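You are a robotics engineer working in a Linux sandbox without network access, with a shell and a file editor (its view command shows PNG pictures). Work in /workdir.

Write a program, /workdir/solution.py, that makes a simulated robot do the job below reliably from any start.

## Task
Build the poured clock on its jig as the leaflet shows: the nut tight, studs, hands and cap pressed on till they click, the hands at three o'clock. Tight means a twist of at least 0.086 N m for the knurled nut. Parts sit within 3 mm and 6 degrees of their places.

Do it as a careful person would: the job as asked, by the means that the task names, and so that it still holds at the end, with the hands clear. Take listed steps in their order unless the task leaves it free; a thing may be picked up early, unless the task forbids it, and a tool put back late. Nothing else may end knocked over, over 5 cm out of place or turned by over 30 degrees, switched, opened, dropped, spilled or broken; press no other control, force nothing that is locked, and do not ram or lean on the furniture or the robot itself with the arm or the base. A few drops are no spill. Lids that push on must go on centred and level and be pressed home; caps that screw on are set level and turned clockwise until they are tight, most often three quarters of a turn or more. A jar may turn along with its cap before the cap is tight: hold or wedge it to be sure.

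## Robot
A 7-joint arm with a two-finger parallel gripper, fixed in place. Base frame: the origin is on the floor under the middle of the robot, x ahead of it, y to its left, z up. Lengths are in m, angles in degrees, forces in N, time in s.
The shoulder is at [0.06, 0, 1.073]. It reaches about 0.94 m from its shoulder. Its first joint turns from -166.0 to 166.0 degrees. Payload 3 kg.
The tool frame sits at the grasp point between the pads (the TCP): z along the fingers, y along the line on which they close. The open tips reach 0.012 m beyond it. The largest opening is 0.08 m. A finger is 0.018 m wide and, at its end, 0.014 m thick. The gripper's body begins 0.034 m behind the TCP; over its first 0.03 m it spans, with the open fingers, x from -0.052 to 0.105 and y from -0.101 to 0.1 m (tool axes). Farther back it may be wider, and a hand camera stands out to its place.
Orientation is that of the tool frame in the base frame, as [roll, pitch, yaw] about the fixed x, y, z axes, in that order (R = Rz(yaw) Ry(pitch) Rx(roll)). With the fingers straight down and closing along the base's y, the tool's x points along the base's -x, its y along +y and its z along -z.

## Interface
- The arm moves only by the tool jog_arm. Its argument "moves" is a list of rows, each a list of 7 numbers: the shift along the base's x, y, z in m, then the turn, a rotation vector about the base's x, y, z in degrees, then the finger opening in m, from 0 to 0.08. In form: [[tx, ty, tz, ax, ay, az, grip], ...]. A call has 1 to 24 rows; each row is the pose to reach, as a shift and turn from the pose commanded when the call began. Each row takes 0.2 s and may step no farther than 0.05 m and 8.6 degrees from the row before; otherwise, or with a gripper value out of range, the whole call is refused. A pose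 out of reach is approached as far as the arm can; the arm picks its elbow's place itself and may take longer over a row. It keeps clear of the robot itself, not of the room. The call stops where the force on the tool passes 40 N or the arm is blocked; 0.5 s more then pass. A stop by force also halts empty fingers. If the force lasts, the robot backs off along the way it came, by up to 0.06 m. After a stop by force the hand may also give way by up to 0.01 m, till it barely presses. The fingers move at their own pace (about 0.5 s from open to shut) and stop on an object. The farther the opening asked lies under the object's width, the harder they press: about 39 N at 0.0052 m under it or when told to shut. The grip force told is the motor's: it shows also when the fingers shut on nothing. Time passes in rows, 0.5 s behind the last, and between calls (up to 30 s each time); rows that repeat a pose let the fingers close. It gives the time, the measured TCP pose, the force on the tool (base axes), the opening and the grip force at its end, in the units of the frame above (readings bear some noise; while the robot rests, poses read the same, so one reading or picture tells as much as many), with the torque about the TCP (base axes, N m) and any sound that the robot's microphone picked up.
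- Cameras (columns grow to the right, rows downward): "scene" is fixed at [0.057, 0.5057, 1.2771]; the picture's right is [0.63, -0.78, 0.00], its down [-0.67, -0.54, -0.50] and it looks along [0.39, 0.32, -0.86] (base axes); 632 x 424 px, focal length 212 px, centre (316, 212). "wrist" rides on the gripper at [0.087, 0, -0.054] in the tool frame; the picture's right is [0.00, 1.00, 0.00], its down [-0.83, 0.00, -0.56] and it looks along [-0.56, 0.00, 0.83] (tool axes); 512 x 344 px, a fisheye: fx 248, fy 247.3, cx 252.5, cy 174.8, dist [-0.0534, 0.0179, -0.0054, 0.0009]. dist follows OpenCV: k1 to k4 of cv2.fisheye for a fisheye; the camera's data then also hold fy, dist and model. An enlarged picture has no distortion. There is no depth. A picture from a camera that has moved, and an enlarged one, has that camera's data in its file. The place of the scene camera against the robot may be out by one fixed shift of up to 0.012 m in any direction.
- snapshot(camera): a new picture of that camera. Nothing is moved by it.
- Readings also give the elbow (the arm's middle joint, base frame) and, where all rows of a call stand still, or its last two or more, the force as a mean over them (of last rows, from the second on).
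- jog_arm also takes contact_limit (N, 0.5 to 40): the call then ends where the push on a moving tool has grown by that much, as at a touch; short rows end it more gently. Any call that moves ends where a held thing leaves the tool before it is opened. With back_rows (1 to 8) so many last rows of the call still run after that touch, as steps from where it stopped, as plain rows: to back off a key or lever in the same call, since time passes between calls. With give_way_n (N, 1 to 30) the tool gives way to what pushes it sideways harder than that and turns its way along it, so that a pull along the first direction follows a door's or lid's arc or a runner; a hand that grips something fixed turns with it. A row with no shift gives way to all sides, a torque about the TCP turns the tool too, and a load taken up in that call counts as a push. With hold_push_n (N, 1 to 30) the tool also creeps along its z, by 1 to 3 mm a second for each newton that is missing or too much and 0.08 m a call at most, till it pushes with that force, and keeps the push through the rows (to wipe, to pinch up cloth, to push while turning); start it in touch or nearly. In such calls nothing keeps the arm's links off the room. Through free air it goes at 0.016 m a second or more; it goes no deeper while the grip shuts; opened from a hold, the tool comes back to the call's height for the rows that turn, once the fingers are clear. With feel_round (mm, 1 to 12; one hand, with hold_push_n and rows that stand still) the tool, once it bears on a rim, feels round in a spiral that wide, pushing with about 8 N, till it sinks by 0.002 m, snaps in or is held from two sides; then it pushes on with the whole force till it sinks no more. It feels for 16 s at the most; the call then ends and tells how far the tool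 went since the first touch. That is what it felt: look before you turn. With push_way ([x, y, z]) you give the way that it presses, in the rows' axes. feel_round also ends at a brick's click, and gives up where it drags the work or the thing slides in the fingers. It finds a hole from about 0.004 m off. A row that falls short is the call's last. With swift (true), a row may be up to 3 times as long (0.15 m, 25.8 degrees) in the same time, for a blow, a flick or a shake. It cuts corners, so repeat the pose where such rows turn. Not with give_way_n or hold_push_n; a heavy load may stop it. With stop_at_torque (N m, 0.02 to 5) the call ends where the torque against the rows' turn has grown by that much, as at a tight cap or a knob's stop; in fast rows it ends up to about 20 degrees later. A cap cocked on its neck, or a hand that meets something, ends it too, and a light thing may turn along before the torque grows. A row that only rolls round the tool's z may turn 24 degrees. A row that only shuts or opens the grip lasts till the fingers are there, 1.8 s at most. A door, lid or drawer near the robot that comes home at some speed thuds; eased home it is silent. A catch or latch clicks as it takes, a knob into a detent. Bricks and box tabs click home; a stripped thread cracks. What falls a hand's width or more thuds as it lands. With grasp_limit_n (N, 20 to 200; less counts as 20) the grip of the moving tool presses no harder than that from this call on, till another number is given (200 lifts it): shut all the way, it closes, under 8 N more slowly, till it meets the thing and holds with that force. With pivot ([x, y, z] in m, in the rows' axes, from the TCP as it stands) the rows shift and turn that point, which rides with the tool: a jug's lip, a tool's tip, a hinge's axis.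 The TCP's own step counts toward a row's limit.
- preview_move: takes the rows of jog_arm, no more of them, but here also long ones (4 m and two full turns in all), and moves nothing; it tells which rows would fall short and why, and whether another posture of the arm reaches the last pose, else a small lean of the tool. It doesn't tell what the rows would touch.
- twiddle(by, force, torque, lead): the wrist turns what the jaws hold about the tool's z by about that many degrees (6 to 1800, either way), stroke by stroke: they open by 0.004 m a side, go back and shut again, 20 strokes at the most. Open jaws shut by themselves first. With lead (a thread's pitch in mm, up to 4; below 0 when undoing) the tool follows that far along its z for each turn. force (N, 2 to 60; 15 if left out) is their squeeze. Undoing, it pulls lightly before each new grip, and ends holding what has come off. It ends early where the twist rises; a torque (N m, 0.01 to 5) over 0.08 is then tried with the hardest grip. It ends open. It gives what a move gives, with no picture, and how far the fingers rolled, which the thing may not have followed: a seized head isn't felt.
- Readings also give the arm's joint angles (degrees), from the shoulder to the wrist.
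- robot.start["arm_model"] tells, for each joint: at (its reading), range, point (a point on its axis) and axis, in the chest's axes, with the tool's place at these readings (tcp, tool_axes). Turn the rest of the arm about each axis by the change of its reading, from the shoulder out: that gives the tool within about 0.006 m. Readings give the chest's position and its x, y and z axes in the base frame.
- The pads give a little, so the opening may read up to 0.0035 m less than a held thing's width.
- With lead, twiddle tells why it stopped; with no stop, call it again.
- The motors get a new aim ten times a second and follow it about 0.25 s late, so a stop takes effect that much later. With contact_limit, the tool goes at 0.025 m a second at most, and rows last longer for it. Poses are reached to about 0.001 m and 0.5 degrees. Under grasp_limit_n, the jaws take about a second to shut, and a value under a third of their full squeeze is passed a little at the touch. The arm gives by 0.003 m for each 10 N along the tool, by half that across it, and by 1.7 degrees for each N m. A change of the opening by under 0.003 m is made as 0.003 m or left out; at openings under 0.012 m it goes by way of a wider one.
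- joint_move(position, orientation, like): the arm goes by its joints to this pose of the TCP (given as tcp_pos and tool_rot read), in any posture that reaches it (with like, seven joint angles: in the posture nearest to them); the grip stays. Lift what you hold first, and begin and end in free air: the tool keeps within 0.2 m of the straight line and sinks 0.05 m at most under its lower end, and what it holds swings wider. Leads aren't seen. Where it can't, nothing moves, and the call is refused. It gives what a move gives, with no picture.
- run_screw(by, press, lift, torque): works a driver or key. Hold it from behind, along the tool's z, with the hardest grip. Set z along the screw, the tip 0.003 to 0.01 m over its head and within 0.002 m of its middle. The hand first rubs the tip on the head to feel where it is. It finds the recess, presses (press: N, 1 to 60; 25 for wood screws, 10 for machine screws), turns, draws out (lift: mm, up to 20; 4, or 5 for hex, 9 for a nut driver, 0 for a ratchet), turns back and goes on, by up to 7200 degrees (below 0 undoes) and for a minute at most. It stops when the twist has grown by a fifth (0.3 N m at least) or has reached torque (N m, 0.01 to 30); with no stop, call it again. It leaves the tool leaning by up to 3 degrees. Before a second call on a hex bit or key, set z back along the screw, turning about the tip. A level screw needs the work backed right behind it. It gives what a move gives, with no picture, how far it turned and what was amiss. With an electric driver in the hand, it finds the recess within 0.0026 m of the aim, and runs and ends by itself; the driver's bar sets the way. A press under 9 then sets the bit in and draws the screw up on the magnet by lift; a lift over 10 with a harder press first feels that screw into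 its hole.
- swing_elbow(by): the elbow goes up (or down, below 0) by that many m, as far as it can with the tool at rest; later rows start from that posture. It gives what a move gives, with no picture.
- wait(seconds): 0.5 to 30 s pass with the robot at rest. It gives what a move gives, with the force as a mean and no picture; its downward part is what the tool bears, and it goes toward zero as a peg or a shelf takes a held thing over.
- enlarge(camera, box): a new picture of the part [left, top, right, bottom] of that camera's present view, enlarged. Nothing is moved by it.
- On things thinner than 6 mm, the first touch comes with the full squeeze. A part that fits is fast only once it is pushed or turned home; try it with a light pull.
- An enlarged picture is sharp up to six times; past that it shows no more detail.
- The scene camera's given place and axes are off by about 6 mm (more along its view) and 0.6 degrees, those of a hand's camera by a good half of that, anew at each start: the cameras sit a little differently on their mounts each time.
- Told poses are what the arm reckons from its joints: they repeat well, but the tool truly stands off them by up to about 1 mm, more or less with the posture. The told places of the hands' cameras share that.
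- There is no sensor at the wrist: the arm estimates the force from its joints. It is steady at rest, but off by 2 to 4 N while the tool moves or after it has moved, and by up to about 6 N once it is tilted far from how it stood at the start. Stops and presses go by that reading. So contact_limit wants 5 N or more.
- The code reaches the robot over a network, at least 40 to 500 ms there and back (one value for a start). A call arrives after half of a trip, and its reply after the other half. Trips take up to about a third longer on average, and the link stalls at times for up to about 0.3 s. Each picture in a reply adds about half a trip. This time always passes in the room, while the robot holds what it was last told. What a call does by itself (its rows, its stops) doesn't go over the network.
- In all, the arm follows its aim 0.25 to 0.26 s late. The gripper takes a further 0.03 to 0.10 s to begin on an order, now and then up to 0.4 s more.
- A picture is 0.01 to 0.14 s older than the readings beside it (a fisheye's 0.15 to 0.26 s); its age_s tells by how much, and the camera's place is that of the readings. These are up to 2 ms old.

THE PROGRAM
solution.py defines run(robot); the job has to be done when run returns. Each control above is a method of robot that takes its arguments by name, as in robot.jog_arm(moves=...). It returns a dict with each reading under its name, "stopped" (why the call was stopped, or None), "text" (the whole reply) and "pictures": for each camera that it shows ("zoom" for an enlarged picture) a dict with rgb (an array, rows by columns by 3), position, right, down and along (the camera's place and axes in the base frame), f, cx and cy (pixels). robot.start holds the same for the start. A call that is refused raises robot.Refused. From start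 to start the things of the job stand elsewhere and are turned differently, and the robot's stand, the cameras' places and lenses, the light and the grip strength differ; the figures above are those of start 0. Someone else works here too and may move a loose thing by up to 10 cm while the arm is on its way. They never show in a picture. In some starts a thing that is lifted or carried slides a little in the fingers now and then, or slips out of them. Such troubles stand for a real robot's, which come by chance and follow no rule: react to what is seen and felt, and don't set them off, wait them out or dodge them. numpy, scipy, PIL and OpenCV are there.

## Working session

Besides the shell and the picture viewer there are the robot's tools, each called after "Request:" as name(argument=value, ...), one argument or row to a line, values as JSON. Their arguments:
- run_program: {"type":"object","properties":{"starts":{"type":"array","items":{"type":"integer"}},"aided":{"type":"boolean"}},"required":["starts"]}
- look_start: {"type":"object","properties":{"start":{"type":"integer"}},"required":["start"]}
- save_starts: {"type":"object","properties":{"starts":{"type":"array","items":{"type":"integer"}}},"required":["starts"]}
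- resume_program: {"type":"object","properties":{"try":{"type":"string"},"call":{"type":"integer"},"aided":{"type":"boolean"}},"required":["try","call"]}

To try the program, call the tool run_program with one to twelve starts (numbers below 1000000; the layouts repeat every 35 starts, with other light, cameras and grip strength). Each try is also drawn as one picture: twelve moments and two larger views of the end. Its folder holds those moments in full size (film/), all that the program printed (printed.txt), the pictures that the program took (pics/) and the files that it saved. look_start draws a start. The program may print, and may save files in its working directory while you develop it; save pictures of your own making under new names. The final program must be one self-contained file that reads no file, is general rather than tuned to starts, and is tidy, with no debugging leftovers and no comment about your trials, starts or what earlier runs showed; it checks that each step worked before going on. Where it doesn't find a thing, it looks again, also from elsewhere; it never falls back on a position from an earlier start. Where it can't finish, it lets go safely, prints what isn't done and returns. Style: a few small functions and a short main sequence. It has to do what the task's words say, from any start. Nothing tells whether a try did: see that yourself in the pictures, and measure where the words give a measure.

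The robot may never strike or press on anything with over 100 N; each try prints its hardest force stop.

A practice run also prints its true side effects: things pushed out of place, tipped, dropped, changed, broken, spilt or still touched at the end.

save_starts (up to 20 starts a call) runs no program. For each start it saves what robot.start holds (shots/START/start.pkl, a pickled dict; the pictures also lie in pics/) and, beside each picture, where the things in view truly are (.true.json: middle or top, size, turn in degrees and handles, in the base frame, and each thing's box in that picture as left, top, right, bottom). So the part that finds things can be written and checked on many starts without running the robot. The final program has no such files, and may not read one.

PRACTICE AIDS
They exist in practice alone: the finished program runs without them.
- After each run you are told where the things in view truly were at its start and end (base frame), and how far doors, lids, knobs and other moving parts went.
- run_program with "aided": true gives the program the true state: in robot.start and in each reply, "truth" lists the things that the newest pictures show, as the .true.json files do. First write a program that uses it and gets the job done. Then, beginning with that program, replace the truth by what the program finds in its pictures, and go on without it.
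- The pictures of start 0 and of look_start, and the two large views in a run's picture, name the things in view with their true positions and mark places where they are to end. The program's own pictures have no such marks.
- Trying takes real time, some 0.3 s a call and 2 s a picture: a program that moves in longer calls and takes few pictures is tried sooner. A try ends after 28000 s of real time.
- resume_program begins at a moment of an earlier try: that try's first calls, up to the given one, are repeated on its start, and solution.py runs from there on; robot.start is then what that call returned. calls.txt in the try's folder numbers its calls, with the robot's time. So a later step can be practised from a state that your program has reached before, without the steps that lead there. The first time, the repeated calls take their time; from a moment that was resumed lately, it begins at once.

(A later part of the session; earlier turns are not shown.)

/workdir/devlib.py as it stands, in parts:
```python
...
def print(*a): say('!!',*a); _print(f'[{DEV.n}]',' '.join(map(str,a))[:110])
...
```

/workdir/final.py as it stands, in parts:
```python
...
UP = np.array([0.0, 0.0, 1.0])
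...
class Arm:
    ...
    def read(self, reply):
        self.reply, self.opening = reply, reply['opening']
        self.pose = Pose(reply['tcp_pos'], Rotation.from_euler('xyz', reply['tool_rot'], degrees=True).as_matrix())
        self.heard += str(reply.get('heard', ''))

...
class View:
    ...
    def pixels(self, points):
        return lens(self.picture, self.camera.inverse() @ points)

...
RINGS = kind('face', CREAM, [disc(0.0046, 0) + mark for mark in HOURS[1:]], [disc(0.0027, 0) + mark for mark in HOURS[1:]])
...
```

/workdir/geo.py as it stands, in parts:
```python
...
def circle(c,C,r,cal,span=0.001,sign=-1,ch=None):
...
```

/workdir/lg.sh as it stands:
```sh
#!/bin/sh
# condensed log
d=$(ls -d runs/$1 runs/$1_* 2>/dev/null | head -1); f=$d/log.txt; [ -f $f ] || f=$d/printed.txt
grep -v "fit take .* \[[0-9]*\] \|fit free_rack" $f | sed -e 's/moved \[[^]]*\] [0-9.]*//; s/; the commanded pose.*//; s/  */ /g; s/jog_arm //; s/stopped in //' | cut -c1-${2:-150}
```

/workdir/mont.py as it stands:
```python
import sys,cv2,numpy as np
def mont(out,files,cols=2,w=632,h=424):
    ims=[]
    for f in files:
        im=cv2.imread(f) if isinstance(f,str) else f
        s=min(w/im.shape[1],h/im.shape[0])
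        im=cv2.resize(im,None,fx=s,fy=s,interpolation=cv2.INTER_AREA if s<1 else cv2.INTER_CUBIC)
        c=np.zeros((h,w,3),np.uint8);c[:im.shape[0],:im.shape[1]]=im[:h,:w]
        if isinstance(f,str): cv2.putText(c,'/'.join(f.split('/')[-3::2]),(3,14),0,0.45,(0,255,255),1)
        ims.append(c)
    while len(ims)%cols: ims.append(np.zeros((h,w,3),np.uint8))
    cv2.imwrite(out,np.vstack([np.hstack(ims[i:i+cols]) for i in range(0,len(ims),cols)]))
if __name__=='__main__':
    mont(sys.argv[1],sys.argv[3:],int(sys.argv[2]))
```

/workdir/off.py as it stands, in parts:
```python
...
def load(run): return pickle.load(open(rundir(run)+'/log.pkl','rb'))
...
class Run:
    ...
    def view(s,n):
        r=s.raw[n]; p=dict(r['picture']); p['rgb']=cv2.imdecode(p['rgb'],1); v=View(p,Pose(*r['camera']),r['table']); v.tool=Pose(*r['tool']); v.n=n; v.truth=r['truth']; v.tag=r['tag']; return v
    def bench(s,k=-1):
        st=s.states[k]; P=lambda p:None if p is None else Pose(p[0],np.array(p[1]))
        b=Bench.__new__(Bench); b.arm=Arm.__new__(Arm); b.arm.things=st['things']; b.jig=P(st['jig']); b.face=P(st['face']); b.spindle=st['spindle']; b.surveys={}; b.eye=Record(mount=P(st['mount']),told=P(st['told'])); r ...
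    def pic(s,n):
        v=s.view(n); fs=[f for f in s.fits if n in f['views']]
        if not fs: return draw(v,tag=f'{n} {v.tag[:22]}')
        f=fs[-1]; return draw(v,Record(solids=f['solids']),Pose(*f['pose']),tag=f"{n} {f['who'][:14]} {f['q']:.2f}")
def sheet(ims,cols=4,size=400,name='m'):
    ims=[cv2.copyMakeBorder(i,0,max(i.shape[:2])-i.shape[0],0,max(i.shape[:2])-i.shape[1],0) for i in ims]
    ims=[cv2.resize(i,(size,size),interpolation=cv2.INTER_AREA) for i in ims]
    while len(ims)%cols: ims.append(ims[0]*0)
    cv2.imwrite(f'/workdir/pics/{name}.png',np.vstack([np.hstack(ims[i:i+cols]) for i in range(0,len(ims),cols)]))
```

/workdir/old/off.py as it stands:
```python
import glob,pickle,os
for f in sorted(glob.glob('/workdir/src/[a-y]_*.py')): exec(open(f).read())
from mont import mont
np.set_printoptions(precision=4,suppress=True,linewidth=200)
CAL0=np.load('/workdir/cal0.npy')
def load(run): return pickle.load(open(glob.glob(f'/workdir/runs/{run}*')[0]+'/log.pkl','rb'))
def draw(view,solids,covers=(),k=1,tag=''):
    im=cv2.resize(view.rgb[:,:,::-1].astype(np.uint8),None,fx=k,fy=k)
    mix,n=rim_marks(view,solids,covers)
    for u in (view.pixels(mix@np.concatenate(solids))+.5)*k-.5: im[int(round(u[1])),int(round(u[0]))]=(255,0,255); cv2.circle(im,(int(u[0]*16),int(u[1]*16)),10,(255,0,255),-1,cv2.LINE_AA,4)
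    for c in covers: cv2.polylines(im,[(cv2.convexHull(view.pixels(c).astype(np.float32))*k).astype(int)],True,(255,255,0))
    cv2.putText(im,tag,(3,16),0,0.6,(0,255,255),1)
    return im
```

```bash
cd /workdir && ./lg.sh 030_start17 170 | head -150
```

```text
[0 0] == look_round
[15 18] leaflet [[-0.4317 0.1728 0.74 ]
 [ 0.5681 0.1902 0.74 ]]
[19 27] fit find_face face [9] [0.0796 0.821 0.78 ] yaw -58.6 tilt 0.0 q 0.99 | true [-1.6 -8. -4. ] yaw -58.0 tilt 0 z [0.772, 0.78]
[31 44] fit ring_pose face [10] [0.0845 0.8201 0.7806] yaw -58.5 tilt 0.2 q 1.00 | true [-6.5 -7.1 -4.6] yaw -58.0 tilt 0 z [0.772, 0.78]
[31 44] fit ring_pose face [11] [0.0799 0.8197 0.7817] yaw -58.6 tilt 0.2 q 1.00 | true [-1.9 -6.7 -5.7] yaw -58.0 tilt 0 z [0.772, 0.78]
[31 44] fit ring_pose face [12] [0.0796 0.8188 0.7801] yaw -58.5 tilt 0.2 q 1.00 | true [-1.6 -5.8 -4.1] yaw -58.0 tilt 0 z [0.772, 0.78]
[31 44] fit ring_pose face [13] [0.0804 0.8195 0.7812] yaw -58.5 tilt 0.2 q 1.00 | true [-2.4 -6.5 -5.2] yaw -58.0 tilt 0 z [0.772, 0.78]
[31 44] fit ring_pose face [14] [0.0788 0.8156 0.7804] yaw -58.5 tilt 0.3 q 1.00 | true [-0.8 -2.6 -4.4] yaw -58.0 tilt 0 z [0.772, 0.78]
[31 44] fit ring_pose face [15] [0.0827 0.8118 0.7801] yaw -58.5 tilt 0.4 q 1.00 | true [-4.7 1.2 -4.1] yaw -58.0 tilt 0 z [0.772, 0.78]
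[31 44] mount [-3.3663 0.0205 0.1613] 0.8151092790983834
[35 56] fit measure_jig nest [16, 17] [0.2717 0.6968 0.7625] yaw -44.4 tilt 0.0 q 0.97 
[35 56] == seat_movement
[41 71] fit examine movement upright [19, 20] [0.1613 0.5681 0.7574] yaw 45.7 tilt 0.0 q 0.63 | true [ 6.7 -8.1 11.6] yaw -135.0 tilt 0 z [0.74, 0.798]
[41 71] grip at [ 0.011 -0.169 0.757] yaw 15 lean 0 shift 0 tips 3.0 w 0.008 clear [68. 65. 53. 26. 84.] over -207
[43 75] fit take movement [19, 20, 21] [0.1608 0.5678 0.7572] yaw -134.6 tilt 0.6 q 0.88 | true [ 7.2 -7.8 11.8] yaw -135.0 tilt 0 z [0.74, 0.798]
[48 85] fit look_at_held movement [22] [0.2711 0.6963 0.7963] yaw -43.9 tilt 0.5 q 0.77 | true [ 7.9 6.7 11.7] yaw -45.0 tilt 0 z [0.779, 0.837]
[48 85] held [ 0.029 0.6213 14.9571] w 0.0068 29.0 aim-pose [ 0.0579 0.1657 -0.4569] [56, 54, 23, 80, -24, 51, -65]
[50 89] # [0.2724, 0.6982, 0.7949] F [0.1, 0.0, 1.0] w 0.007 row 7: touch
[51 103] # [0.2716, 0.6961, 0.7902] F [0.2, 2.0, 0.7] w 0.007 row 3: it sank and bears again, or is held from two sides; {'the tool went since the first touch': [-0.0008,
[52 104] lowered: tool-goal [0.1 0.1 1.0437] F [0.3, 0.5, 2.7]
[58 112] fit seat_movement spindle [23, 24] [0.2724 0.6963 0.7726] yaw -44.4 tilt 0.0 q 0.82 
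[58 112] == clear_studs
[64 118] fit examine gold stud upright [26, 27] [0.297 0.5719 0.752 ] yaw -0.3 tilt 0.0 q 0.64 | true [-0. -0.9 -4. ] yaw 83.0 tilt 0 z [0.74, 0.756]
[64 118] fit examine gold stud inverted [26, 27] [0.2969 0.5719 0.7514] yaw -0.2 tilt 0.0 q 0.65 | true [ 0.1 -0.9 -3.4] yaw 83.0 tilt 0 z [0.74, 0.756]
[64 118] == stand_up 
[64 118] grip at [ 0.105 -0.072 0.751] yaw 89 lean 0 shift 0 tips -1.5 w 0.015 clear [11. 12. 21. 18. 46.] over -164
[66 130] fit take gold stud(lying) [26, 27, 28] [0.2965 0.5708 0.7514] yaw -0.4 tilt 0.5 q 0.82 | true [ 0.5 0.2 -3.4] yaw 83.0 tilt 0 z [0.74, 0.756]
[71 140] fit look_at_held gold stud(lying) [29] [0.1493 0.5714 0.7599] yaw 30.6 tilt 0.2 q 0.61 | true [-0.3 0.6 -2.9] yaw 114.0 tilt 0 z [0.748, 0.765]
[71 140] held [ 0.0285 0.4893 10.7736] w 0.014 29.2 aim-pose [-0.0348 -0.0823 -0.2992] [54, 39, 25, 118, -32, 30, -63]
[73 143] # [0.1494, 0.573, 0.7621] F [-0.6, 0.2, 2.8] w 0.014 row 4: touch
[74 160] # [0.1511, 0.5728, 0.7576] F [0.4, 3.4, 5.5] w 0.014 {'the tool went since the first touch': [0.0017, -0.0003, -0.0045]}
[75 161] # [0.1505, 0.5717, 0.7563] F [-1.0, -0.4, 1.3] w 0.014 row 3: touch
[75 161] lowered: tool-goal [-0.6 -1.1 1.0262] F [-1.0, -0.4, 1.3]
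[81 171] fit examine gold stud upright [30, 31] [0.1514 0.5706 0.749 ] yaw 3.1 tilt 46.6 q 0.60 | true [ 2.6 -0.6 -2. ] yaw 100.0 tilt 49 z [0.733, 0.76]
[81 171] fit examine gold stud inverted [30, 31] [0.152 0.5702 0.7479] yaw 0.1 tilt 0.0 q 0.57 | true [ 2. -0.2 -0.9] yaw 100.0 tilt 49 z [0.733, 0.76]
clear_studs: it rolled away
[82 179] == clear_studs
[88 185] fit examine white stud upright [33, 34] [0.4023 0.6747 0.7526] yaw 0.4 tilt 2.0 q 0.85 | true [ 0.7 0.3 -4.6] yaw 130.0 tilt 0 z [0.74, 0.756]
[88 185] fit examine white stud inverted [33, 34] [0.4022 0.6747 0.7523] yaw -0.0 tilt 0.0 q 0.79 | true [ 0.8 0.3 -4.3] yaw 130.0 tilt 0 z [0.74, 0.756]
[102 211] grip at [0.109 0.076 0.753] yaw 75 lean 2 shift 0 tips -1.5 w 0.012 clear [ 6. 13. 20. 30. 45.] over -22
[104 217] fit take white stud [33, 34, 42] [0.4022 0.6746 0.752 ] yaw 0.1 tilt 1.5 q 0.89 | true [ 0.8 0.4 -4. ] yaw 130.0 tilt 0 z [0.74, 0.756]
[109 228] fit look_at_held white stud [43] [0.3684 0.5808 0.7804] yaw -74.6 tilt 0.4 q 0.69 | true [ 0.6 0.2 -3.4] yaw 56.0 tilt 2 z [0.768, 0.785]
[109 228] held [0.2967 0.3418 9.8674] w 0.011 28.5 aim-pose [ 0.308 -0.1758 0.2319] [55, 42, 8, 100, -9, 38, 22]
[111 231] lowered: tool-goal [-0.0608 0.2807 0.3312] F [-0.4, 0.1, 2.0]
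[119 241] fit examine white stud upright [45, 46] [0.3749 0.7578 0.7533] yaw 0.0 tilt 0.0 q 0.66 | true [ 0.1 0.2 -5.3] yaw -110.0 tilt 0 z [0.74, 0.756]
[119 241] fit examine white stud inverted [45, 46] [0.3749 0.7578 0.7524] yaw 0.0 tilt 0.0 q 0.66 | true [ 0.1 0.2 -4.4] yaw -110.0 tilt 0 z [0.74, 0.756]
[149 281] grip at [0.031 0.116 0.753] yaw 164 lean 16 shift 0 tips -0.0 w 0.012 clear [ 7. 9. 14. 16. 36.] over -6
[152 290] fit take white stud [45, 46, 62] [0.3755 0.7575 0.7516] yaw -0.2 tilt 0.5 q 0.67 | true [-0.5 0.5 -3.6] yaw -110.0 tilt 0 z [0.74, 0.756]
[158 303] fit look_at_held white stud [63] [0.439 0.604 0.7812] yaw -164.7 tilt 0.4 q 0.73 | true [ 1. 0. -4.2] yaw 86.0 tilt 0 z [0.769, 0.785]
[158 303] held [-0.3567 0.3623 12.0155] w 0.01 28.9 aim-pose [-0.2187 0.2822 -0.0474] [51, 62, 9, 61, -5, 73, 14]
[160 307] lowered: tool-goal [ 0.1279 -0.2232 -0.0636] F [-0.9, 1.3, 1.9]
[168 316] fit examine gold stud lying [65, 66] [0.359 0.6098 0.747 ] yaw 139.3 tilt 0.0 q 0.66 | true [-3. 2.2 -0. ] yaw 45.0 tilt 90 z [0.739, 0.756]
[168 316] == stand_up 
[234 377] grip at [ 0.123 -0.001 0.747] yaw 94 lean 8 shift 3 tips -5.2 w 0.015 clear [ 3. 9. 14. 13. 47.] over -95
[236 382] fit take gold stud(lying) [65, 66, 100] [0.3583 0.6091 0.7484] yaw 136.0 tilt 0.6 q 0.65 | true [-2.3 2.9 -1.4] yaw 45.0 tilt 90 z [0.739, 0.756]
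[241 394] fit look_at_held gold stud(lying) [101] [0.1497 0.573 0.7649] yaw 31.2 tilt 0.2 q 0.56 | true [ 3.3 2. -0.9] yaw -60.0 tilt 90 z [0.755, 0.773]
[241 394] held [3.201 0.4166 7.373 ] w 0.014 28.8 aim-pose [-0.5615 -0.7037 -2.0579] [66, 37, 13, 114, -4, 35, 49]
[243 397] # [0.1541, 0.5787, 0.768] F [0.0, -0.6, 3.9] w 0.0136 row 5: touch
[244 414] # [0.1549, 0.5793, 0.7676] F [-2.1, 3.3, 8.8] w 0.0136 {'the tool went since the first touch': [0.0005, -0.0001, -0.0004]}
[245 415] # [0.1554, 0.5794, 0.7679] F [-2.0, 2.2, 4.4] w 0.0136 row 3: touch
[246 432] # [0.1551, 0.5771, 0.7678] F [-1.2, 1.9, 8.0] w 0.0136 {'the tool went since the first touch': [0.0, -0.0016, -0.0002]}
[247 433] # [0.1551, 0.5764, 0.7682] F [-1.2, 1.8, 2.9] w 0.0136 row 3: touch
[248 450] # [0.1548, 0.5723, 0.7677] F [-0.4, 0.9, 7.9] w 0.0138 {'the tool went since the first touch': [-0.0002, -0.0035, -0.0005]}
[249 451] # [0.1545, 0.5723, 0.7678] F [-0.6, 0.9, 3.9] w 0.0138 row 2: touch
clear_studs: it did not find its way in
[254 463] == clear_studs
[260 471] fit examine gold stud lying [103, 104] [0.3559 0.6098 0.748 ] yaw 137.1 tilt 0.0 q 0.78 | true [-1.9 2.2 0. ] yaw 45.0 tilt 90 z [0.739, 0.756]
[260 471] == stand_up 
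clear_studs: the rack shows no free hole
[351 553] == clear_studs
[357 559] fit examine gold stud lying [151, 152] [0.3558 0.6095 0.7481] yaw 130.6 tilt 0.0 q 0.59 | true [-1.8 2.5 -0.1] yaw 45.0 tilt 90 z [0.739, 0.756]
[363 571] fit examine gold stud lying [154, 155] [0.3565 0.6101 0.7471] yaw 139.4 tilt 0.0 q 0.70 | true [-2.5 1.9 0.9] yaw 45.0 tilt 90 z [0.739, 0.756]
[363 571] == stand_up 
[449 648] grip at [ 0.121 -0.003 0.747] yaw 94 lean 0 shift 2 tips -5.5 w 0.015 clear [ 3. 8. 17. 20. 56.] over -104
[451 652] fit take gold stud(lying) [154, 155, 199] [0.3559 0.6093 0.7482] yaw 136.2 tilt 0.6 q 0.68 | true [-1.9 2.7 -0.2] yaw 45.0 tilt 90 z [0.739, 0.756]
[456 664] fit look_at_held gold stud(lying) [200] [0.1492 0.5724 0.7626] yaw 31.3 tilt 0.1 q 0.57 | true [ 3.8 1.6 -0.6] yaw -60.0 tilt 90 z [0.754, 0.77]
[456 664] held [2.0922 0.3763 6.9874] w 0.0138 28.7 aim-pose [-0.1169 -0.2472 -0.2234] [68, 36, 12, 118, -16, 27, 60]
[458 667] # [0.1527, 0.5764, 0.7693] F [-1.0, 0.7, 3.1] w 0.0138 row 5: touch
[459 684] # [0.1524, 0.5756, 0.7687] F [1.0, -0.4, 8.3] w 0.0138 {'the tool went since the first touch': [-0.0009, -0.0017, -0.0005]}
[460 685] # [0.1525, 0.5757, 0.7691] F [1.1, -0.2, 4.4] w 0.0138 row 3: touch
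[461 702] # [0.1518, 0.5772, 0.769] F [-1.1, -0.8, 8.5] w 0.0138 {'the tool went since the first touch': [-0.0005, 0.0023, -0.0001]}
[462 703] # [0.1521, 0.5769, 0.7692] F [-1.0, 1.4, 4.7] w 0.0138 row 3: touch
[463 720] # [0.1496, 0.5738, 0.7679] F [-0.3, -0.4, 6.8] w 0.0138 {'the tool went since the first touch': [-0.0014, -0.003, -0.0011]}
[464 721] # [0.1495, 0.574, 0.768] F [-1.2, 0.4, 5.3] w 0.0138 row 3: touch
clear_studs: it did not find its way in
Stopped at clearing the jig: clear_studs failed again and again. Not done: clearing the jig, the rubber washer, the face, seating the face, the brass washer, the nut, the
[471 737] end
```

```bash
cd /workdir && cat > u1.py <<'EOF'
exec(open('/workdir/off.py').read())
R=Run('030_start2'); b=R.bench(-1)
print(b.face.pos,b.face.yaw, max(R.raw))
ims=[]
for n in (72,77):
    v=R.view(n); im=R.pic(n)
    face=b.face+0.785*UP
    for s in RINGS.solids+RINGS.holes:
        for u in v.pixels(face@s): cv2.circle(im,(int(u[0]*16),int(u[1]*16)),14,(0,255,0),-1,cv2.LINE_AA,4)
    ims.append(im)
    for t in v.truth:
        if 'face' in t['name'] or 'gold' in t['name']: print(n,t)
sheet(ims,2,600)
EOF
python3 u1.py; ls runs/030_start2 runs/030_start2/film; tail -5 runs/030_start2/calls.txt | cut -c1-300
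```

```text
[0.6849 0.2498 0.    ] -92.06652405695067 77
72 {'name': 'heart clock face', 'centre': [0.679, 0.249, 0.781], 'size': [0.213, 0.195, 0.008], 'yaw': -92.0, 'tilt': 0, 'foot_top_z': [0.777, 0.785]}
72 {'name': 'gold hour stud', 'centre': [0.608, 0.101, 0.755], 'size': [0.015, 0.015, 0.016], 'yaw': 91.0, 'tilt': 0, 'foot_top_z': [0.747, 0.763]}
72 {'name': 'gold hour stud', 'centre': [0.745, 0.248, 0.808], 'size': [0.015, 0.015, 0.016], 'yaw': 47.0, 'tilt': 0, 'foot_top_z': [0.8, 0.817]}
72 {'name': 'gold hour stud', 'centre': [0.61, 0.035, 0.755], 'size': [0.015, 0.015, 0.016], 'yaw': 91.0, 'tilt': 0, 'foot_top_z': [0.747, 0.763]}
72 {'name': 'gold hour stud', 'centre': [0.611, 0.002, 0.755], 'size': [0.015, 0.015, 0.016], 'yaw': 91.0, 'tilt': 0, 'foot_top_z': [0.747, 0.763]}
77 {'name': 'heart clock face', 'centre': [0.678, 0.249, 0.781], 'size': [0.213, 0.195, 0.008], 'yaw': -91.0, 'tilt': 0, 'foot_top_z': [0.777, 0.785]}
77 {'name': 'gold hour stud', 'centre': [0.608, 0.101, 0.755], 'size': [0.015, 0.015, 0.016], 'yaw': 91.0, 'tilt': 0, 'foot_top_z': [0.747, 0.763]}
77 {'name': 'gold hour stud', 'centre': [0.745, 0.249, 0.786], 'size': [0.015, 0.015, 0.016], 'yaw': 49.0, 'tilt': 0, 'foot_top_z': [0.778, 0.795]}
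77 {'name': 'gold hour stud', 'centre': [0.682, 0.19, 0.808], 'size': [0.015, 0.015, 0.016], 'yaw': 46.0, 'tilt': 0, 'foot_top_z': [0.799, 0.816]}
77 {'name': 'gold hour stud', 'centre': [0.611, 0.002, 0.755], 'size': [0.015, 0.015, 0.016], 'yaw': 91.0, 'tilt': 0, 'foot_top_z': [0.747, 0.763]}
runs/030_start2:
calls.txt
film
film.png
fits.pkl
pics
printed.txt
solution.py
states.pkl
views.pkl

runs/030_start2/film:
00_0s.png
01_19s.png
02_47s.png
03_89s.png
04_114s.png
05_161s.png
06_240s.png
07_310s.png
08_387s.png
09_517s.png
10_698s.png
11_821s.png
277 814.6 s jog_arm
278 815.6 s jog_arm
279 817.2 s jog_arm
280 818.7 s jog_arm
281 820.9 s jog_arm
```

View /workdir/pics/m.png

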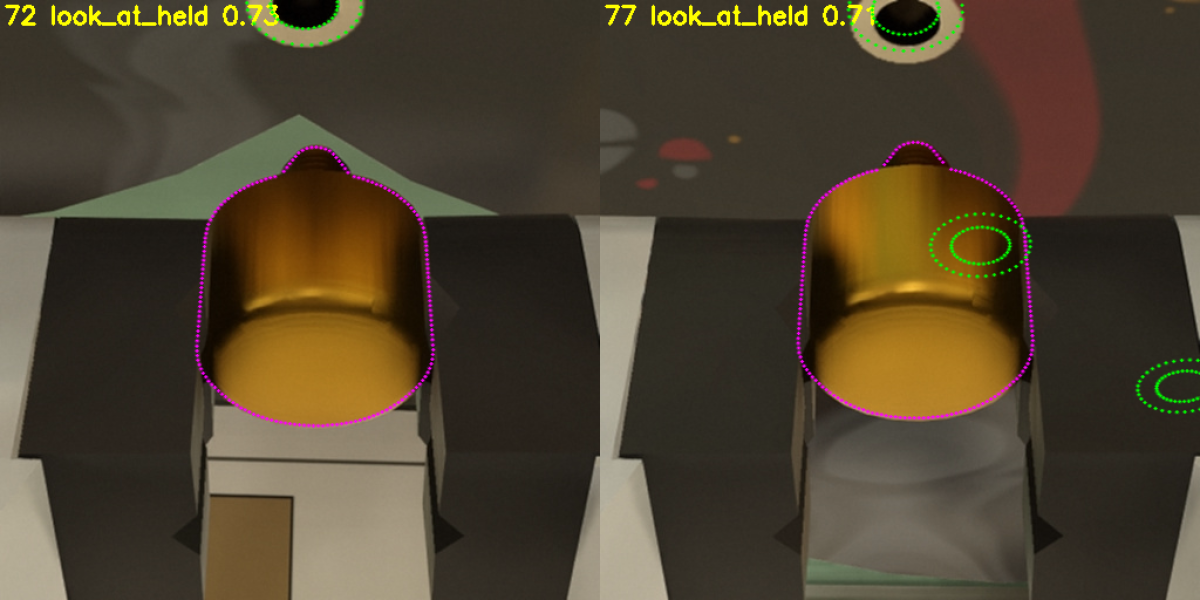

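```bash
cd /workdir && ./lg.sh 030_start13 170 | grep -v "ring_pose" | head -90; grep free_rack runs/030_start17/printed.txt | head -50 | cut -c1-170
```

```text
[0 0] == look_round
[15 19] leaflet [[-0.4837 0.211 0.74 ]
 [ 0.5125 0.1238 0.74 ]]
[19 28] fit find_face face [9] [0.0376 0.7391 0.7794] yaw -83.5 tilt 0.0 q 0.98 | true [-9.6 -1.1 -3.4] yaw -83.0 tilt 0 z [0.772, 0.78]
[31 45] mount [ 4.1285 -2.7502 -0.2809] 0.37628574511935264
[35 58] fit measure_jig nest [16, 17] [0.237 0.5905 0.7625] yaw -45.1 tilt 0.0 q 0.98 
[35 58] == seat_movement
[41 73] fit examine movement upright [19, 20] [0.0945 0.4844 0.7569] yaw 6.0 tilt 0.0 q 1.00 | true [ 9.5 0.6 12.1] yaw -84.0 tilt 0 z [0.74, 0.798]
[41 73] grip at [-0.025 -0.176 0.757] yaw 6 lean 0 shift 0 tips 3.0 w 0.008 clear [ 6. 20. 47. 35. 84.] over -296
[43 76] fit take movement [19, 20, 21] [0.0944 0.4844 0.7571] yaw -84.0 tilt 0.2 q 0.97 | true [ 9.6 0.6 11.9] yaw -84.0 tilt 0 z [0.74, 0.798]
[48 86] fit look_at_held movement [22] [0.2369 0.5905 0.7962] yaw -45.3 tilt 0.6 q 0.74 | true [ 7.1 6.5 11.8] yaw -45.0 tilt 0 z [0.778, 0.837]
[48 86] held [ 0.2838 -0.1915 14.5238] w 0.0071 21.7 aim-pose [ 0.2621 0.1572 -0.0649] [46, 38, 28, 111, -29, 38, 2]
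[50 89] lowered: tool-goal [-0.1765 0.3112 1.3771] F [0.1, -1.2, 3.8]
[56 96] fit seat_movement spindle [23, 24] [0.2371 0.5909 0.7734] yaw -45.1 tilt 0.0 q 0.94 
[56 96] == clear_studs
[62 102] fit examine white stud upright [26, 27] [0.3318 0.5554 0.751 ] yaw 0.3 tilt 10.0 q 0.77 | true [ 0.2 -0.4 -3. ] yaw 167.0 tilt 11 z [0.739, 0.758]
[62 102] fit examine white stud inverted [26, 27] [0.3316 0.5553 0.7506] yaw 0.0 tilt 0.0 q 0.70 | true [ 0.4 -0.3 -2.6] yaw 167.0 tilt 11 z [0.739, 0.758]
[68 126] grip at [0.092 0.042 0.751] yaw 90 lean 3 shift -5 tips -1.2 w 0.012 clear [ 2. 7. 20. 27. 42.] over -171
[70 133] fit take white stud [26, 27, 31] [0.332 0.5556 0.7509] yaw 0.5 tilt 10.1 q 0.83 | true [ 0. -0.6 -2.9] yaw 167.0 tilt 11 z [0.739, 0.758]
[75 144] fit look_at_held white stud [32] [0.3345 0.4749 0.7815] yaw -89.9 tilt 0.3 q 0.52 | true [-0.5 -0.9 -3.5] yaw 75.0 tilt 3 z [0.77, 0.787]
[75 144] held [-5.0681 -0.0498 10.5368] w 0.0112 21.6 aim-pose [-0.2051 -0.2002 -0.0295] [44, 28, 12, 131, -30, 15, 39]
[77 148] lowered: tool-goal [0.4198 0.0236 0.3706] F [-0.4, 1.1, 1.9]
[85 158] fit examine gold stud upright [34, 35] [0.2758 0.4888 0.7501] yaw -0.0 tilt 0.0 q 1.00 | true [-0.8 0.2 -2.1] yaw -92.0 tilt 0 z [0.74, 0.756]
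[85 158] fit examine gold stud inverted [34, 35] [0.2758 0.4888 0.7494] yaw -0.0 tilt 0.0 q 1.00 | true [-0.8 0.2 -1.4] yaw -92.0 tilt 0 z [0.74, 0.756]
[91 170] grip at [ 0.099 -0.044 0.75 ] yaw 90 lean 0 shift 0 tips -1.5 w 0.015 clear [ 5. 11. 20. 15. 45.] over -246
[93 176] fit take gold stud [34, 35, 39] [0.2754 0.4887 0.7508] yaw 0.5 tilt 0.1 q 0.89 | true [-0.4 0.3 -2.8] yaw -92.0 tilt 0 z [0.74, 0.756]
[98 187] fit look_at_held gold stud [40] [0.3582 0.4516 0.7812] yaw -89.7 tilt 0.2 q 0.77 | true [-0.2 0.4 -3.2] yaw 177.0 tilt 1 z [0.769, 0.786]
[98 187] held [ 0.1759 -0.2282 9.713 ] w 0.0139 21.7 aim-pose [-0.303 -0.2477 0.1749] [34, 30, 20, 127, -22, 27, 27]
[100 191] lowered: tool-goal [ 0.2904 0.1836 -0.1114] F [-1.0, 0.4, 2.1]
[108 201] fit examine white stud upright [42, 43] [0.3714 0.6182 0.7514] yaw 0.1 tilt 0.0 q 1.00 | true [-0.4 -0.2 -3.4] yaw 3.0 tilt 0 z [0.74, 0.756]
[108 201] fit examine white stud inverted [42, 43] [0.3714 0.6182 0.7506] yaw 0.1 tilt 0.0 q 1.00 | true [-0.4 -0.2 -2.6] yaw 3.0 tilt 0 z [0.74, 0.756]
[114 224] grip at [0.075 0.115 0.751] yaw 0 lean 0 shift 0 tips -1.5 w 0.012 clear [16. 13. 21. 26. 44.] over -92
[116 228] fit take white stud [42, 43, 47] [0.3715 0.6182 0.7513] yaw 0.1 tilt 0.3 q 0.99 | true [-0.5 -0.2 -3.3] yaw 3.0 tilt 0 z [0.74, 0.756]
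[119 235] # [0.3713, 0.6184, 0.8341] F [0.3, 0.4, 0.3] w 0.0 row 5: the held thing left the tool
clear_studs: it slipped out of the fingers
[121 237] == clear_studs
[127 244] fit examine white stud lying [49, 50] [0.3096 0.661 0.746 ] yaw -73.9 tilt 0.0 q 0.84 | true [ 0.4 -3. -0. ] yaw 15.0 tilt 90 z [0.738, 0.754]
[127 244] == stand_up 
[133 265] grip at [0.001 0.101 0.746] yaw -29 lean 8 shift 4 tips 3.5 w 0.009 clear [-1. 7. 20. 20. 23.] over -57
[135 269] fit take white stud(lying) [49, 50, 54] [0.3097 0.6613 0.7455] yaw -74.8 tilt 0.2 q 0.77 | true [ 0.3 -3.3 0.5] yaw 15.0 tilt 90 z [0.738, 0.754]
[136 272] # [0.3165, 0.6632, 0.7695] F [-1.2, -0.2, 0.1] w 0.017 row 10: touch
clear_studs: the fingers met something
[138 275] == clear_studs
[144 281] fit examine white stud upright [56, 57] [0.3091 0.6602 0.7465] yaw 0.0 tilt 0.0 q 0.57 | true [ 0.9 -2.2 -0.5] yaw 15.0 tilt 90 z [0.738, 0.754]
[144 281] fit examine white stud lying [56, 57] [0.3092 0.6608 0.7469] yaw -76.0 tilt 0.0 q 0.92 | true [ 0.8 -2.8 -0.9] yaw 15.0 tilt 90 z [0.738, 0.754]
[144 281] fit examine white stud inverted [56, 57] [0.309 0.6602 0.7458] yaw 0.0 tilt 0.0 q 0.56 | true [ 1. -2.2 0.2] yaw 15.0 tilt 90 z [0.738, 0.754]
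[144 281] == stand_up 
[150 304] grip at [0.001 0.101 0.747] yaw -31 lean 8 shift 4 tips 3.5 w 0.009 clear [-4. 5. 18. 21. 22.] over -58
[152 308] fit take white stud(lying) [56, 57, 61] [0.3093 0.6613 0.746 ] yaw -75.0 tilt 0.0 q 0.75 | true [ 0.7 -3.3 0. ] yaw 15.0 tilt 90 z [0.738, 0.754]
[153 310] # [0.3161, 0.6633, 0.7697] F [-0.2, 0.6, 2.4] w 0.017 row 10: touch
clear_studs: the fingers met something
[155 313] == clear_studs
[161 320] fit examine white stud lying [63, 64] [0.3097 0.6614 0.7455] yaw -74.1 tilt 0.0 q 0.87 | true [ 0.3 -3.4 0.5] yaw 15.0 tilt 90 z [0.738, 0.754]
[161 320] == stand_up 
[167 341] grip at [0.001 0.102 0.746] yaw -29 lean 0 shift 5 tips 3.2 w 0.009 clear [-5. 4. 20. 21. 32.] over -74
[169 344] fit take white stud(lying) [63, 64, 68] [0.3097 0.6614 0.7455] yaw -75.0 tilt 0.0 q 0.70 | true [ 0.3 -3.4 0.5] yaw 15.0 tilt 90 z [0.738, 0.754]
[170 347] # [0.3139, 0.6633, 0.7705] F [0.6, -0.3, 1.6] w 0.017 row 11: touch
clear_studs: the fingers met something
Stopped at clearing the jig: clear_studs failed again and again. Not done: clearing the jig, the rubber washer, the face, seating the face, the brass washer, the nut, the
[174 354] end
[94 205]   fit free_rack_hole hole [36, 37] [0.369  0.5807 0.7541] yaw -0.0 tilt 0.0 q 0.67 moved [1.4 0.3 0.1] 0.0 
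[98 208]   fit free_rack_hole hole [38, 39] [0.3925 0.5571 0.7539] yaw 0.0 tilt 0.0 q 0.67 moved [ 0.9 -0.3 -0.1] 0.0 
[102 211]   fit free_rack_hole hole [40, 41] [0.369  0.5805 0.754 ] yaw 0.0 tilt 0.0 q 0.71 moved [0.5 0.1 0. ] 0.0 
[125 262]   fit free_rack_hole hole [48, 49] [0.3925 0.5572 0.7539] yaw 0.0 tilt 0.0 q 0.68 moved [ 0.9 -0.2 -0.1] 0.0 
[129 265]   fit free_rack_hole hole [50, 51] [0.4158 0.5341 0.754 ] yaw -0.0 tilt 0.0 q 0.68 moved [ 0.2 -0.3 -0. ] 0.0 
[133 268]   fit free_rack_hole hole [52, 53] [0.3924 0.5573 0.7539] yaw -0.0 tilt 0.0 q 0.67 moved [-0.2 -0.1 -0.1] 0.0 
[137 272]   fit free_rack_hole hole [54, 55] [0.3924 0.6037 0.7541] yaw -0.0 tilt 0.0 q 0.66 moved [0.8 0.3 0.1] 0.0 
[141 275]   fit free_rack_hole hole [56, 57] [0.3926 0.6041 0.754 ] yaw 0.0 tilt 0.0 q 0.69 moved [ 1.1 -0.3 -0. ] 0.0 
[145 278]   fit free_rack_hole hole [58, 59] [0.4629 0.5348 0.754 ] yaw 0.0 tilt 0.0 q 0.62 moved [ 0.4 -0.6 -0. ] 0.0 
[149 281]   fit free_rack_hole hole [60, 61] [0.4391 0.6042 0.754 ] yaw 0.0 tilt 0.0 q 0.71 moved [ 1.5 -0.2  0. ] 0.0 
[174 328]   fit free_rack_hole hole [68, 69] [0.3924 0.5574 0.754 ] yaw -0.0 tilt 0.0 q 0.69 moved [ 0.9 -0.  -0. ] 0.0 
[178 332]   fit free_rack_hole hole [70, 71] [0.4158 0.534  0.7539] yaw 0.0 tilt 0.0 q 0.69 moved [ 0.3 -0.4 -0.1] 0.0 
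[182 335]   fit free_rack_hole hole [72, 73] [0.3924 0.5575 0.7541] yaw -0.0 tilt 0.0 q 0.66 moved [-0.2  0.1  0.1] 0.0 
[186 338]   fit free_rack_hole hole [74, 75] [0.3922 0.604  0.7545] yaw 0.0 tilt 0.0 q 0.69 moved [0.6 0.6 0.5] 0.0 
[190 341]   fit free_rack_hole hole [76, 77] [0.3924 0.6043 0.754 ] yaw -0.0 tilt 0.0 q 0.68 moved [ 0.9 -0.1  0. ] 0.0 
[194 344]   fit free_rack_hole hole [78, 79] [0.4629 0.5349 0.7539] yaw -0.0 tilt 0.0 q 0.61 moved [ 0.3 -0.5 -0.1] 0.0 
[198 347]   fit free_rack_hole hole [80, 81] [0.4856 0.5574 0.7541] yaw 0.0 tilt 0.0 q 0.66 moved [ 0.1 -1.   0.1] 0.0 
[204 353]   fit free_rack_hole hole [83, 84] [0.4156 0.5342 0.7541] yaw -0.0 tilt 0.0 q 0.67 moved [ 1.1 -0.4  0.1] 0.0 
[208 356]   fit free_rack_hole hole [85, 86] [0.4159 0.5341 0.7537] yaw -0.0 tilt 0.0 q 0.70 moved [ 0.4 -0.4 -0.3] 0.0 
[212 359]   fit free_rack_hole hole [87, 88] [0.4631 0.5347 0.7541] yaw 0.0 tilt 0.0 q 0.62 moved [ 1.5 -0.8  0.1] 0.0 
[218 364]   fit free_rack_hole hole [90, 91] [0.3923 0.5574 0.7542] yaw -0.0 tilt 0.0 q 0.68 moved [-0.3  0.9  0.2] 0.0 
[222 367]   fit free_rack_hole hole [92, 93] [0.4157 0.5338 0.7541] yaw -0.0 tilt 0.0 q 0.69 moved [-0.8  0.3  0.1] 0.0 
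[226 371]   fit free_rack_hole hole [94, 95] [0.3924 0.5577 0.7541] yaw 0.0 tilt 0.0 q 0.66 moved [-0.2  0.1  0.1] 0.0 
[230 374]   fit free_rack_hole hole [96, 97] [0.416  0.5341 0.7539] yaw -0.0 tilt 0.0 q 0.65 moved [-0.6 -0.4 -0.1] 0.0 
[234 377]   fit free_rack_hole hole [98, 99] [0.3922 0.6039 0.754 ] yaw -0.0 tilt 0.0 q 0.70 moved [-0.4  0.4  0. ] 0.0 
[266 483]   fit free_rack_hole hole [106, 107] [0.3923 0.5575 0.7541] yaw 0.0 tilt 0.0 q 0.67 moved [0.8 0.1 0.1] 0.0 
[270 486]   fit free_rack_hole hole [108, 109] [0.4156 0.5343 0.7542] yaw 0.0 tilt 0.0 q 0.65 moved [ 0.  -0.1  0.2] 0.0 
[274 490]   fit free_rack_hole hole [110, 111] [0.3926 0.5572 0.7537] yaw 0.0 tilt 0.0 q 0.67 moved [-0.  -0.3 -0.3] 0.0 
[278 493]   fit free_rack_hole hole [112, 113] [0.3924 0.5575 0.7541] yaw 0.0 tilt 0.0 q 0.66 moved [ 0.9 -0.9  0.1] 0.0 
[282 496]   fit free_rack_hole hole [114, 115] [0.393  0.5579 0.7541] yaw 0.0 tilt 0.0 q 0.69 moved [ 0.4 -0.5  0.1] 0.0 
[286 499]   fit free_rack_hole hole [116, 117] [0.3924 0.604  0.7542] yaw -0.0 tilt 0.0 q 0.66 moved [ 0.9 -0.4  0.2] 0.0 
[290 502]   fit free_rack_hole hole [118, 119] [0.4629 0.5348 0.7539] yaw 0.0 tilt 0.0 q 0.60 moved [ 0.3 -0.6 -0.1] 0.0 
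[294 505]   fit free_rack_hole hole [120, 121] [0.4855 0.5576 0.7543] yaw -0.0 tilt 0.0 q 0.67 moved [-0.1 -0.8  0.3] 0.0 
[300 511]   fit free_rack_hole hole [123, 124] [0.4158 0.5336 0.7539] yaw -0.0 tilt 0.0 q 0.63 moved [ 1.2 -0.9 -0.1] 0.0 
[304 514]   fit free_rack_hole hole [125, 126] [0.4631 0.5347 0.7541] yaw -0.0 tilt 0.0 q 0.60 moved [ 1.5 -0.8  0.1] 0.0 
[310 519]   fit free_rack_hole hole [128, 129] [0.3924 0.5572 0.754 ] yaw -0.0 tilt 0.0 q 0.68 moved [-0.1  0.6 -0. ] 0.0 
[314 522]   fit free_rack_hole hole [130, 131] [0.4156 0.5339 0.754 ] yaw -0.0 tilt 0.0 q 0.66 moved [-0.9  0.4 -0. ] 0.0 
[318 526]   fit free_rack_hole hole [132, 133] [0.3924 0.5572 0.7538] yaw 0.0 tilt 0.0 q 0.69 moved [-0.1 -0.3 -0.2] 0.0 
[322 529]   fit free_rack_hole hole [134, 135] [0.4167 0.5348 0.754 ] yaw -0.0 tilt 0.0 q 0.62 moved [ 0.1  0.3 -0. ] 0.0 
[326 532]   fit free_rack_hole hole [136, 137] [0.3924 0.6041 0.7541] yaw -0.0 tilt 0.0 q 0.69 moved [0.8 0.6 0.1] 0.0 
[330 535]   fit free_rack_hole hole [138, 139] [0.4631 0.5348 0.754 ] yaw 0.0 tilt 0.0 q 0.65 moved [0.6 0.3 0. ] 0.0 
[334 539]   fit free_rack_hole hole [140, 141] [0.3924 0.6041 0.7542] yaw -0.0 tilt 0.0 q 0.68 moved [-0.1  0.6  0.2] 0.0 
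[338 542]   fit free_rack_hole hole [142, 143] [0.3923 0.6041 0.7542] yaw 0.0 tilt 0.0 q 0.68 moved [ 0.7 -0.4  0.2] 0.0 
[342 545]   fit free_rack_hole hole [144, 145] [0.3928 0.6049 0.7541] yaw -0.0 tilt 0.0 q 0.57 moved [0.3 0.4 0.1] 0.0 
[346 548]   fit free_rack_hole hole [146, 147] [0.4862 0.5581 0.7539] yaw 0.0 tilt 0.0 q 0.62 moved [ 0.7 -0.5 -0.1] 0.0 
[350 551]   fit free_rack_hole hole [148, 149] [0.4159 0.6272 0.7537] yaw -0.0 tilt 0.0 q 0.66 moved [ 0.3 -0.3 -0.3] 0.0 
[369 583]   fit free_rack_hole hole [157, 158] [0.3926 0.5572 0.7539] yaw 0.0 tilt 0.0 q 0.64 moved [ 1.  -0.2 -0.1] 0.0 
[373 586]   fit free_rack_hole hole [159, 160] [0.4159 0.5342 0.7538] yaw -0.0 tilt 0.0 q 0.68 moved [ 0.3 -0.2 -0.2] 0.0 
[377 589]   fit free_rack_hole hole [161, 162] [0.3924 0.5573 0.7539] yaw -0.0 tilt 0.0 q 0.67 moved [-0.2 -0.1 -0.1] 0.0 
[381 592]   fit free_rack_hole hole [163, 164] [0.3925 0.5573 0.754 ] yaw -0.0 tilt 0.0 q 0.67 moved [ 0.9 -1.1 -0. ] 0.0 
```

```bash
cd /workdir && cat > u2.py <<'EOF'
import json,glob,numpy as np
for s in range(20):
    seen={}
    for f in glob.glob(f'shots/{s}/pics/*.true.json'):
        d=json.load(open(f)); d=d if isinstance(d,list) else d.get('things',d)
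        for t in d:
            if t.get('tilt',0)>3: seen[(t['name'],tuple(t['centre']))]=t['tilt'],t['foot_top_z']
    print(s,seen)
EOF
python3 u2.py; cat laytab.py | head -40
```

```text
0 {}
1 {}
2 {}
3 {}
4 {}
5 {}
6 {}
7 {}
8 {('gold hour stud', (0.54, -0.322, 0.747)): (90, [0.739, 0.756])}
9 {}
10 {}
11 {}
12 {}
13 {('white hour stud', (0.332, 0.555, 0.748)): (11, [0.739, 0.758])}
14 {}
15 {}
16 {}
17 {('gold hour stud', (0.356, 0.612, 0.747)): (90, [0.739, 0.756])}
18 {}
19 {}
LAY=[([0.145, 0.674], [0.301, 0.516, -45]), ([0.114, 0.82], [0.279, 0.693, -45]), ([0.657, 0.461], [0.698, 0.249, -90]), ([0.642, 0.358], [0.64, 0.129, -90]), ([0.042, 0.677], [0.263, 0.491, -44]), ([0.063, 0.765], [0.308, 0.596, -45]), ([0.578, 0.503], [0.644, 0.221, -90]), ([0.669, 0.442], [0.677, 0.144, -90]), ([0.725, -0.002], [0.594, -0.233, -134]), ([0.112, 0.683], [0.261, 0.544, -45]), ([0.736, 0.471], [0.762, 0.204, -91]), ([0.03, 0.668], [0.262, 0.547, -45]), ([0.146, 0.796], [0.263, 0.628, -45]), ([0.028, 0.738], [0.242, 0.606, -45]), ([0.072, 0.693], [0.271, 0.485, -45]), ([-0.035, 0.745], [0.156, 0.584, -46]), ([0.598, 0.519], [0.571, 0.253, -90]), ([0.078, 0.813], [0.275, 0.705, -45]), ([0.663, 0.001], [0.575, -0.166, -135]), ([0.026, 0.792], [0.275, 0.622, -45])]
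```

```bash
cd /workdir && grep -H "left the tool" runs/*/printed.txt runs/*/log.txt 2>/dev/null | cut -c1-220; for d in runs/0[23]*; do n=$(grep -c " held \[" $d/printed.txt); [ $n -gt 0 ] && echo $d $n; done | tr '\n' ';'; echo; ./lg.sh 030_start0 170 | grep -v "ring_pose" | tail -42
```

```text
runs/021_start0/printed.txt:  # 50 jog_arm 411.8 [0.4982, 0.1652, 0.7913] w 0.0 stopped in row 4: the held thing left the tool; the commanded pose is now the measured one {}
runs/027_start0/printed.txt:[160 306]    # jog_arm [0.4216, 0.1784, 0.7682] F [-0.8, 0.5, 1.8] w 0.0254 stopped in row 3: the held thing left the tool; the commanded pose is  
runs/028_start0/printed.txt:[142 302]    # jog_arm [0.3922, 0.2655, 0.8503] F [0.4, -0.9, 0.6] w 0.025 stopped in row 3: the held thing left the tool; the commanded pose is  
runs/030_start0/printed.txt:[409 1168]    # jog_arm [0.1834, 0.3955, 0.778] F [-0.2, 0.1, -0.5] w 0.0 stopped in row 9: the held thing left the tool; the commanded pose is  
runs/030_start13/printed.txt:[119 235]    # jog_arm [0.3713, 0.6184, 0.8341] F [0.3, 0.4, 0.3] w 0.0 stopped in row 5: the held thing left the tool; the commanded pose is  
runs/030_start7/printed.txt:[183 442]    # jog_arm [0.6693, 0.1493, 0.8591] F [-1.8, -1.4, -0.9] w 0.0 stopped in row 5: the held thing left the tool; the commanded pose is  
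runs/025_start0 3;runs/025_start14 3;runs/025_start5 3;runs/027_start0 7;runs/027_start14 5;runs/027_start5 5;runs/027_start9 5;runs/028_start0 4;runs/028_start17 10;runs/028_start5 18;runs/028_start8 3;runs/029_start5 3;runs/030_start0 14;runs/030_start1 4;runs/030_start13 3;runs/030_start14 4;runs/030_start17 6;runs/030_start2 8;runs/030_start3 5;runs/030_start4 7;runs/030_start7 5;runs/030_start8 6;runs/030_start9 3;
[373 1087] # [0.3506, 0.4769, 0.7994] F [-4.0, -8.4, 21.8] w 0.0137 {'heard': 'snap'}
[374 1088] pressed True [0.3768 0.3098 0.0828]
[375 1090] == set_stud 6
[382 1100] fit examine gold stud upright [106, 107] [0.3318 0.3272 0.7599] yaw -0.2 tilt 0.0 q 1.00 | true [ 0.2 0.8 -4.9] yaw 178.0 tilt 0 z [0.747, 0.763]
[382 1100] fit examine gold stud inverted [106, 107] [0.3318 0.3272 0.7591] yaw -0.2 tilt 0.0 q 1.00 | true [ 0.2 0.8 -4.1] yaw 178.0 tilt 0 z [0.747, 0.763]
[382 1100] grip at [ 0.153 -0.118 0.76 ] yaw 45 lean 0 shift 0 tips -1.5 w 0.015 clear [ 7. 15. 42. 49. 82.] over -354
[384 1113] fit take gold stud [106, 107, 108] [0.3319 0.3272 0.7595] yaw 0.1 tilt 0.5 q 1.00 | true [ 0.1 0.8 -4.5] yaw 178.0 tilt 0 z [0.747, 0.763]
[389 1124] fit look_at_held gold stud [109] [0.2651 0.4764 0.8123] yaw -44.7 tilt 0.3 q 0.77 | true [ 0.9 0.6 -4.3] yaw 133.0 tilt 0 z [0.8, 0.816]
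[389 1124] held [ 0.2552 -0.0603 11.0545] w 0.0133 38.8 aim-pose [ 0.0321 -0.0673 -0.7814] [44, 22, 21, 133, -18, 27, 34]
[391 1128] lowered: tool-goal [-0.0413 0.2951 1.848 ] F [-1.3, -0.1, 2.9]
[392 1129] # [0.2653, 0.4773, 0.8021] F [-4.2, -0.4, 9.2] w 0.0133 
[393 1131] # [0.2653, 0.4775, 0.801] F [-4.1, -2.8, 13.6] w 0.0129 
[394 1132] # [0.2652, 0.4772, 0.8] F [-4.0, -7.5, 19.3] w 0.0125 {'heard': 'snap'}
[395 1133] pressed True [ 0.2587 -0.1049 -0.252 ]
[396 1135] == set_stud 9
[403 1146] fit examine gold stud upright [111, 112] [0.3544 0.3509 0.7589] yaw -0.0 tilt 0.0 q 1.00 | true [ 0.6 1.1 -3.9] yaw -4.0 tilt 0 z [0.747, 0.763]
[403 1146] fit examine gold stud inverted [111, 112] [0.3544 0.3509 0.7581] yaw -0.0 tilt 0.0 q 1.00 | true [ 0.6 1.1 -3.1] yaw -4.0 tilt 0 z [0.747, 0.763]
[403 1146] == stand_up 
[403 1146] grip at [ 0.152 -0.086 0.758] yaw 45 lean 0 shift 0 tips -1.5 w 0.015 clear [10. 15. 42. 39. 75.] over -322
[405 1158] fit take gold stud(lying) [111, 112, 113] [0.3544 0.351 0.758 ] yaw -0.1 tilt 0.4 q 1.00 | true [ 0.6 1. -3. ] yaw -4.0 tilt 0 z [0.747, 0.763]
[409 1168] # [0.1834, 0.3955, 0.778] F [-0.2, 0.1, -0.5] w 0.0 row 9: the held thing left the tool
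put_in: it slipped out of the fingers
[419 1183] fit examine gold stud upright [116, 117] [0.2044 0.417 0.7457] yaw -0.1 tilt 0.0 q 0.95 | true [-0.4 1. 2.3] yaw -113.0 tilt 180 z [0.74, 0.756]
[419 1183] fit examine gold stud inverted [116, 117] [0.2044 0.417 0.7449] yaw -0.1 tilt 0.0 q 0.95 | true [-0.4 1. 3.1] yaw -113.0 tilt 180 z [0.74, 0.756]
[419 1183] grip at [-0.001 -0.145 0.746] yaw 15 lean 0 shift 0 tips -1.5 w 0.015 clear [25. 20. 14. 11. 62.] over -335
[421 1194] fit take gold stud [116, 117, 118] [0.2044 0.4171 0.7455] yaw -0.1 tilt 0.2 q 0.96 | true [-0.4 0.9 2.5] yaw -113.0 tilt 180 z [0.74, 0.756]
[426 1204] fit look_at_held gold stud [119] [0.2652 0.5617 0.8112] yaw -0.1 tilt 0.1 q 0.59 | true [-0.2 0.3 2.8] yaw -113.0 tilt 180 z [0.806, 0.822]
[426 1204] held [0.1379 0.0015 9.78 ] w 0.0137 38.5 aim-pose [ 0.0398 -0.3338 0.5331] [39, 36, 31, 115, -30, 38, 30]
[428 1208] # [0.2652, 0.5618, 0.8003] F [-0.2, -0.4, 0.6] w 0.0137 row 7: touch
[428 1208] lowered: tool-goal [-0.1784 0.2588 1.0212] F [-0.2, -0.4, 0.6]
[429 1210] # [0.2653, 0.562, 0.8002] F [-2.0, -1.0, 8.0] w 0.0137 
[430 1212] # [0.2655, 0.5621, 0.8002] F [-3.2, -4.1, 16.0] w 0.0137 
[431 1213] # [0.2655, 0.5622, 0.8001] F [-2.4, -4.7, 21.7] w 0.0137 
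[432 1214] # [0.2655, 0.5623, 0.8001] F [-3.4, -7.7, 28.0] w 0.0137 
[433 1215] pressed False [ 0.1216 -0.5412 0.8212]
[438 1222] # [0.2653, 0.5611, 0.813] F [-1.8, -0.5, 0.1] w 0.0 row 4: touch
[438 1222] touch 7.0
[439 1225] # [0.2654, 0.5615, 0.8126] F [-4.2, -8.7, 22.0] w 0.0 
[440 1226] # [0.2654, 0.5616, 0.8125] F [-6.2, -9.3, 28.3] w 0.0 
[441 1227] pressed False [ 0. -0.1 7. ]
Stopped at the stud at 9: the gold stud does not click. Not done: the stud at 9, the stud at 1, the stud at 2, the stud at 4, the stud at 5, the stud at 7, the stud at 8,
[444 1232] end
```

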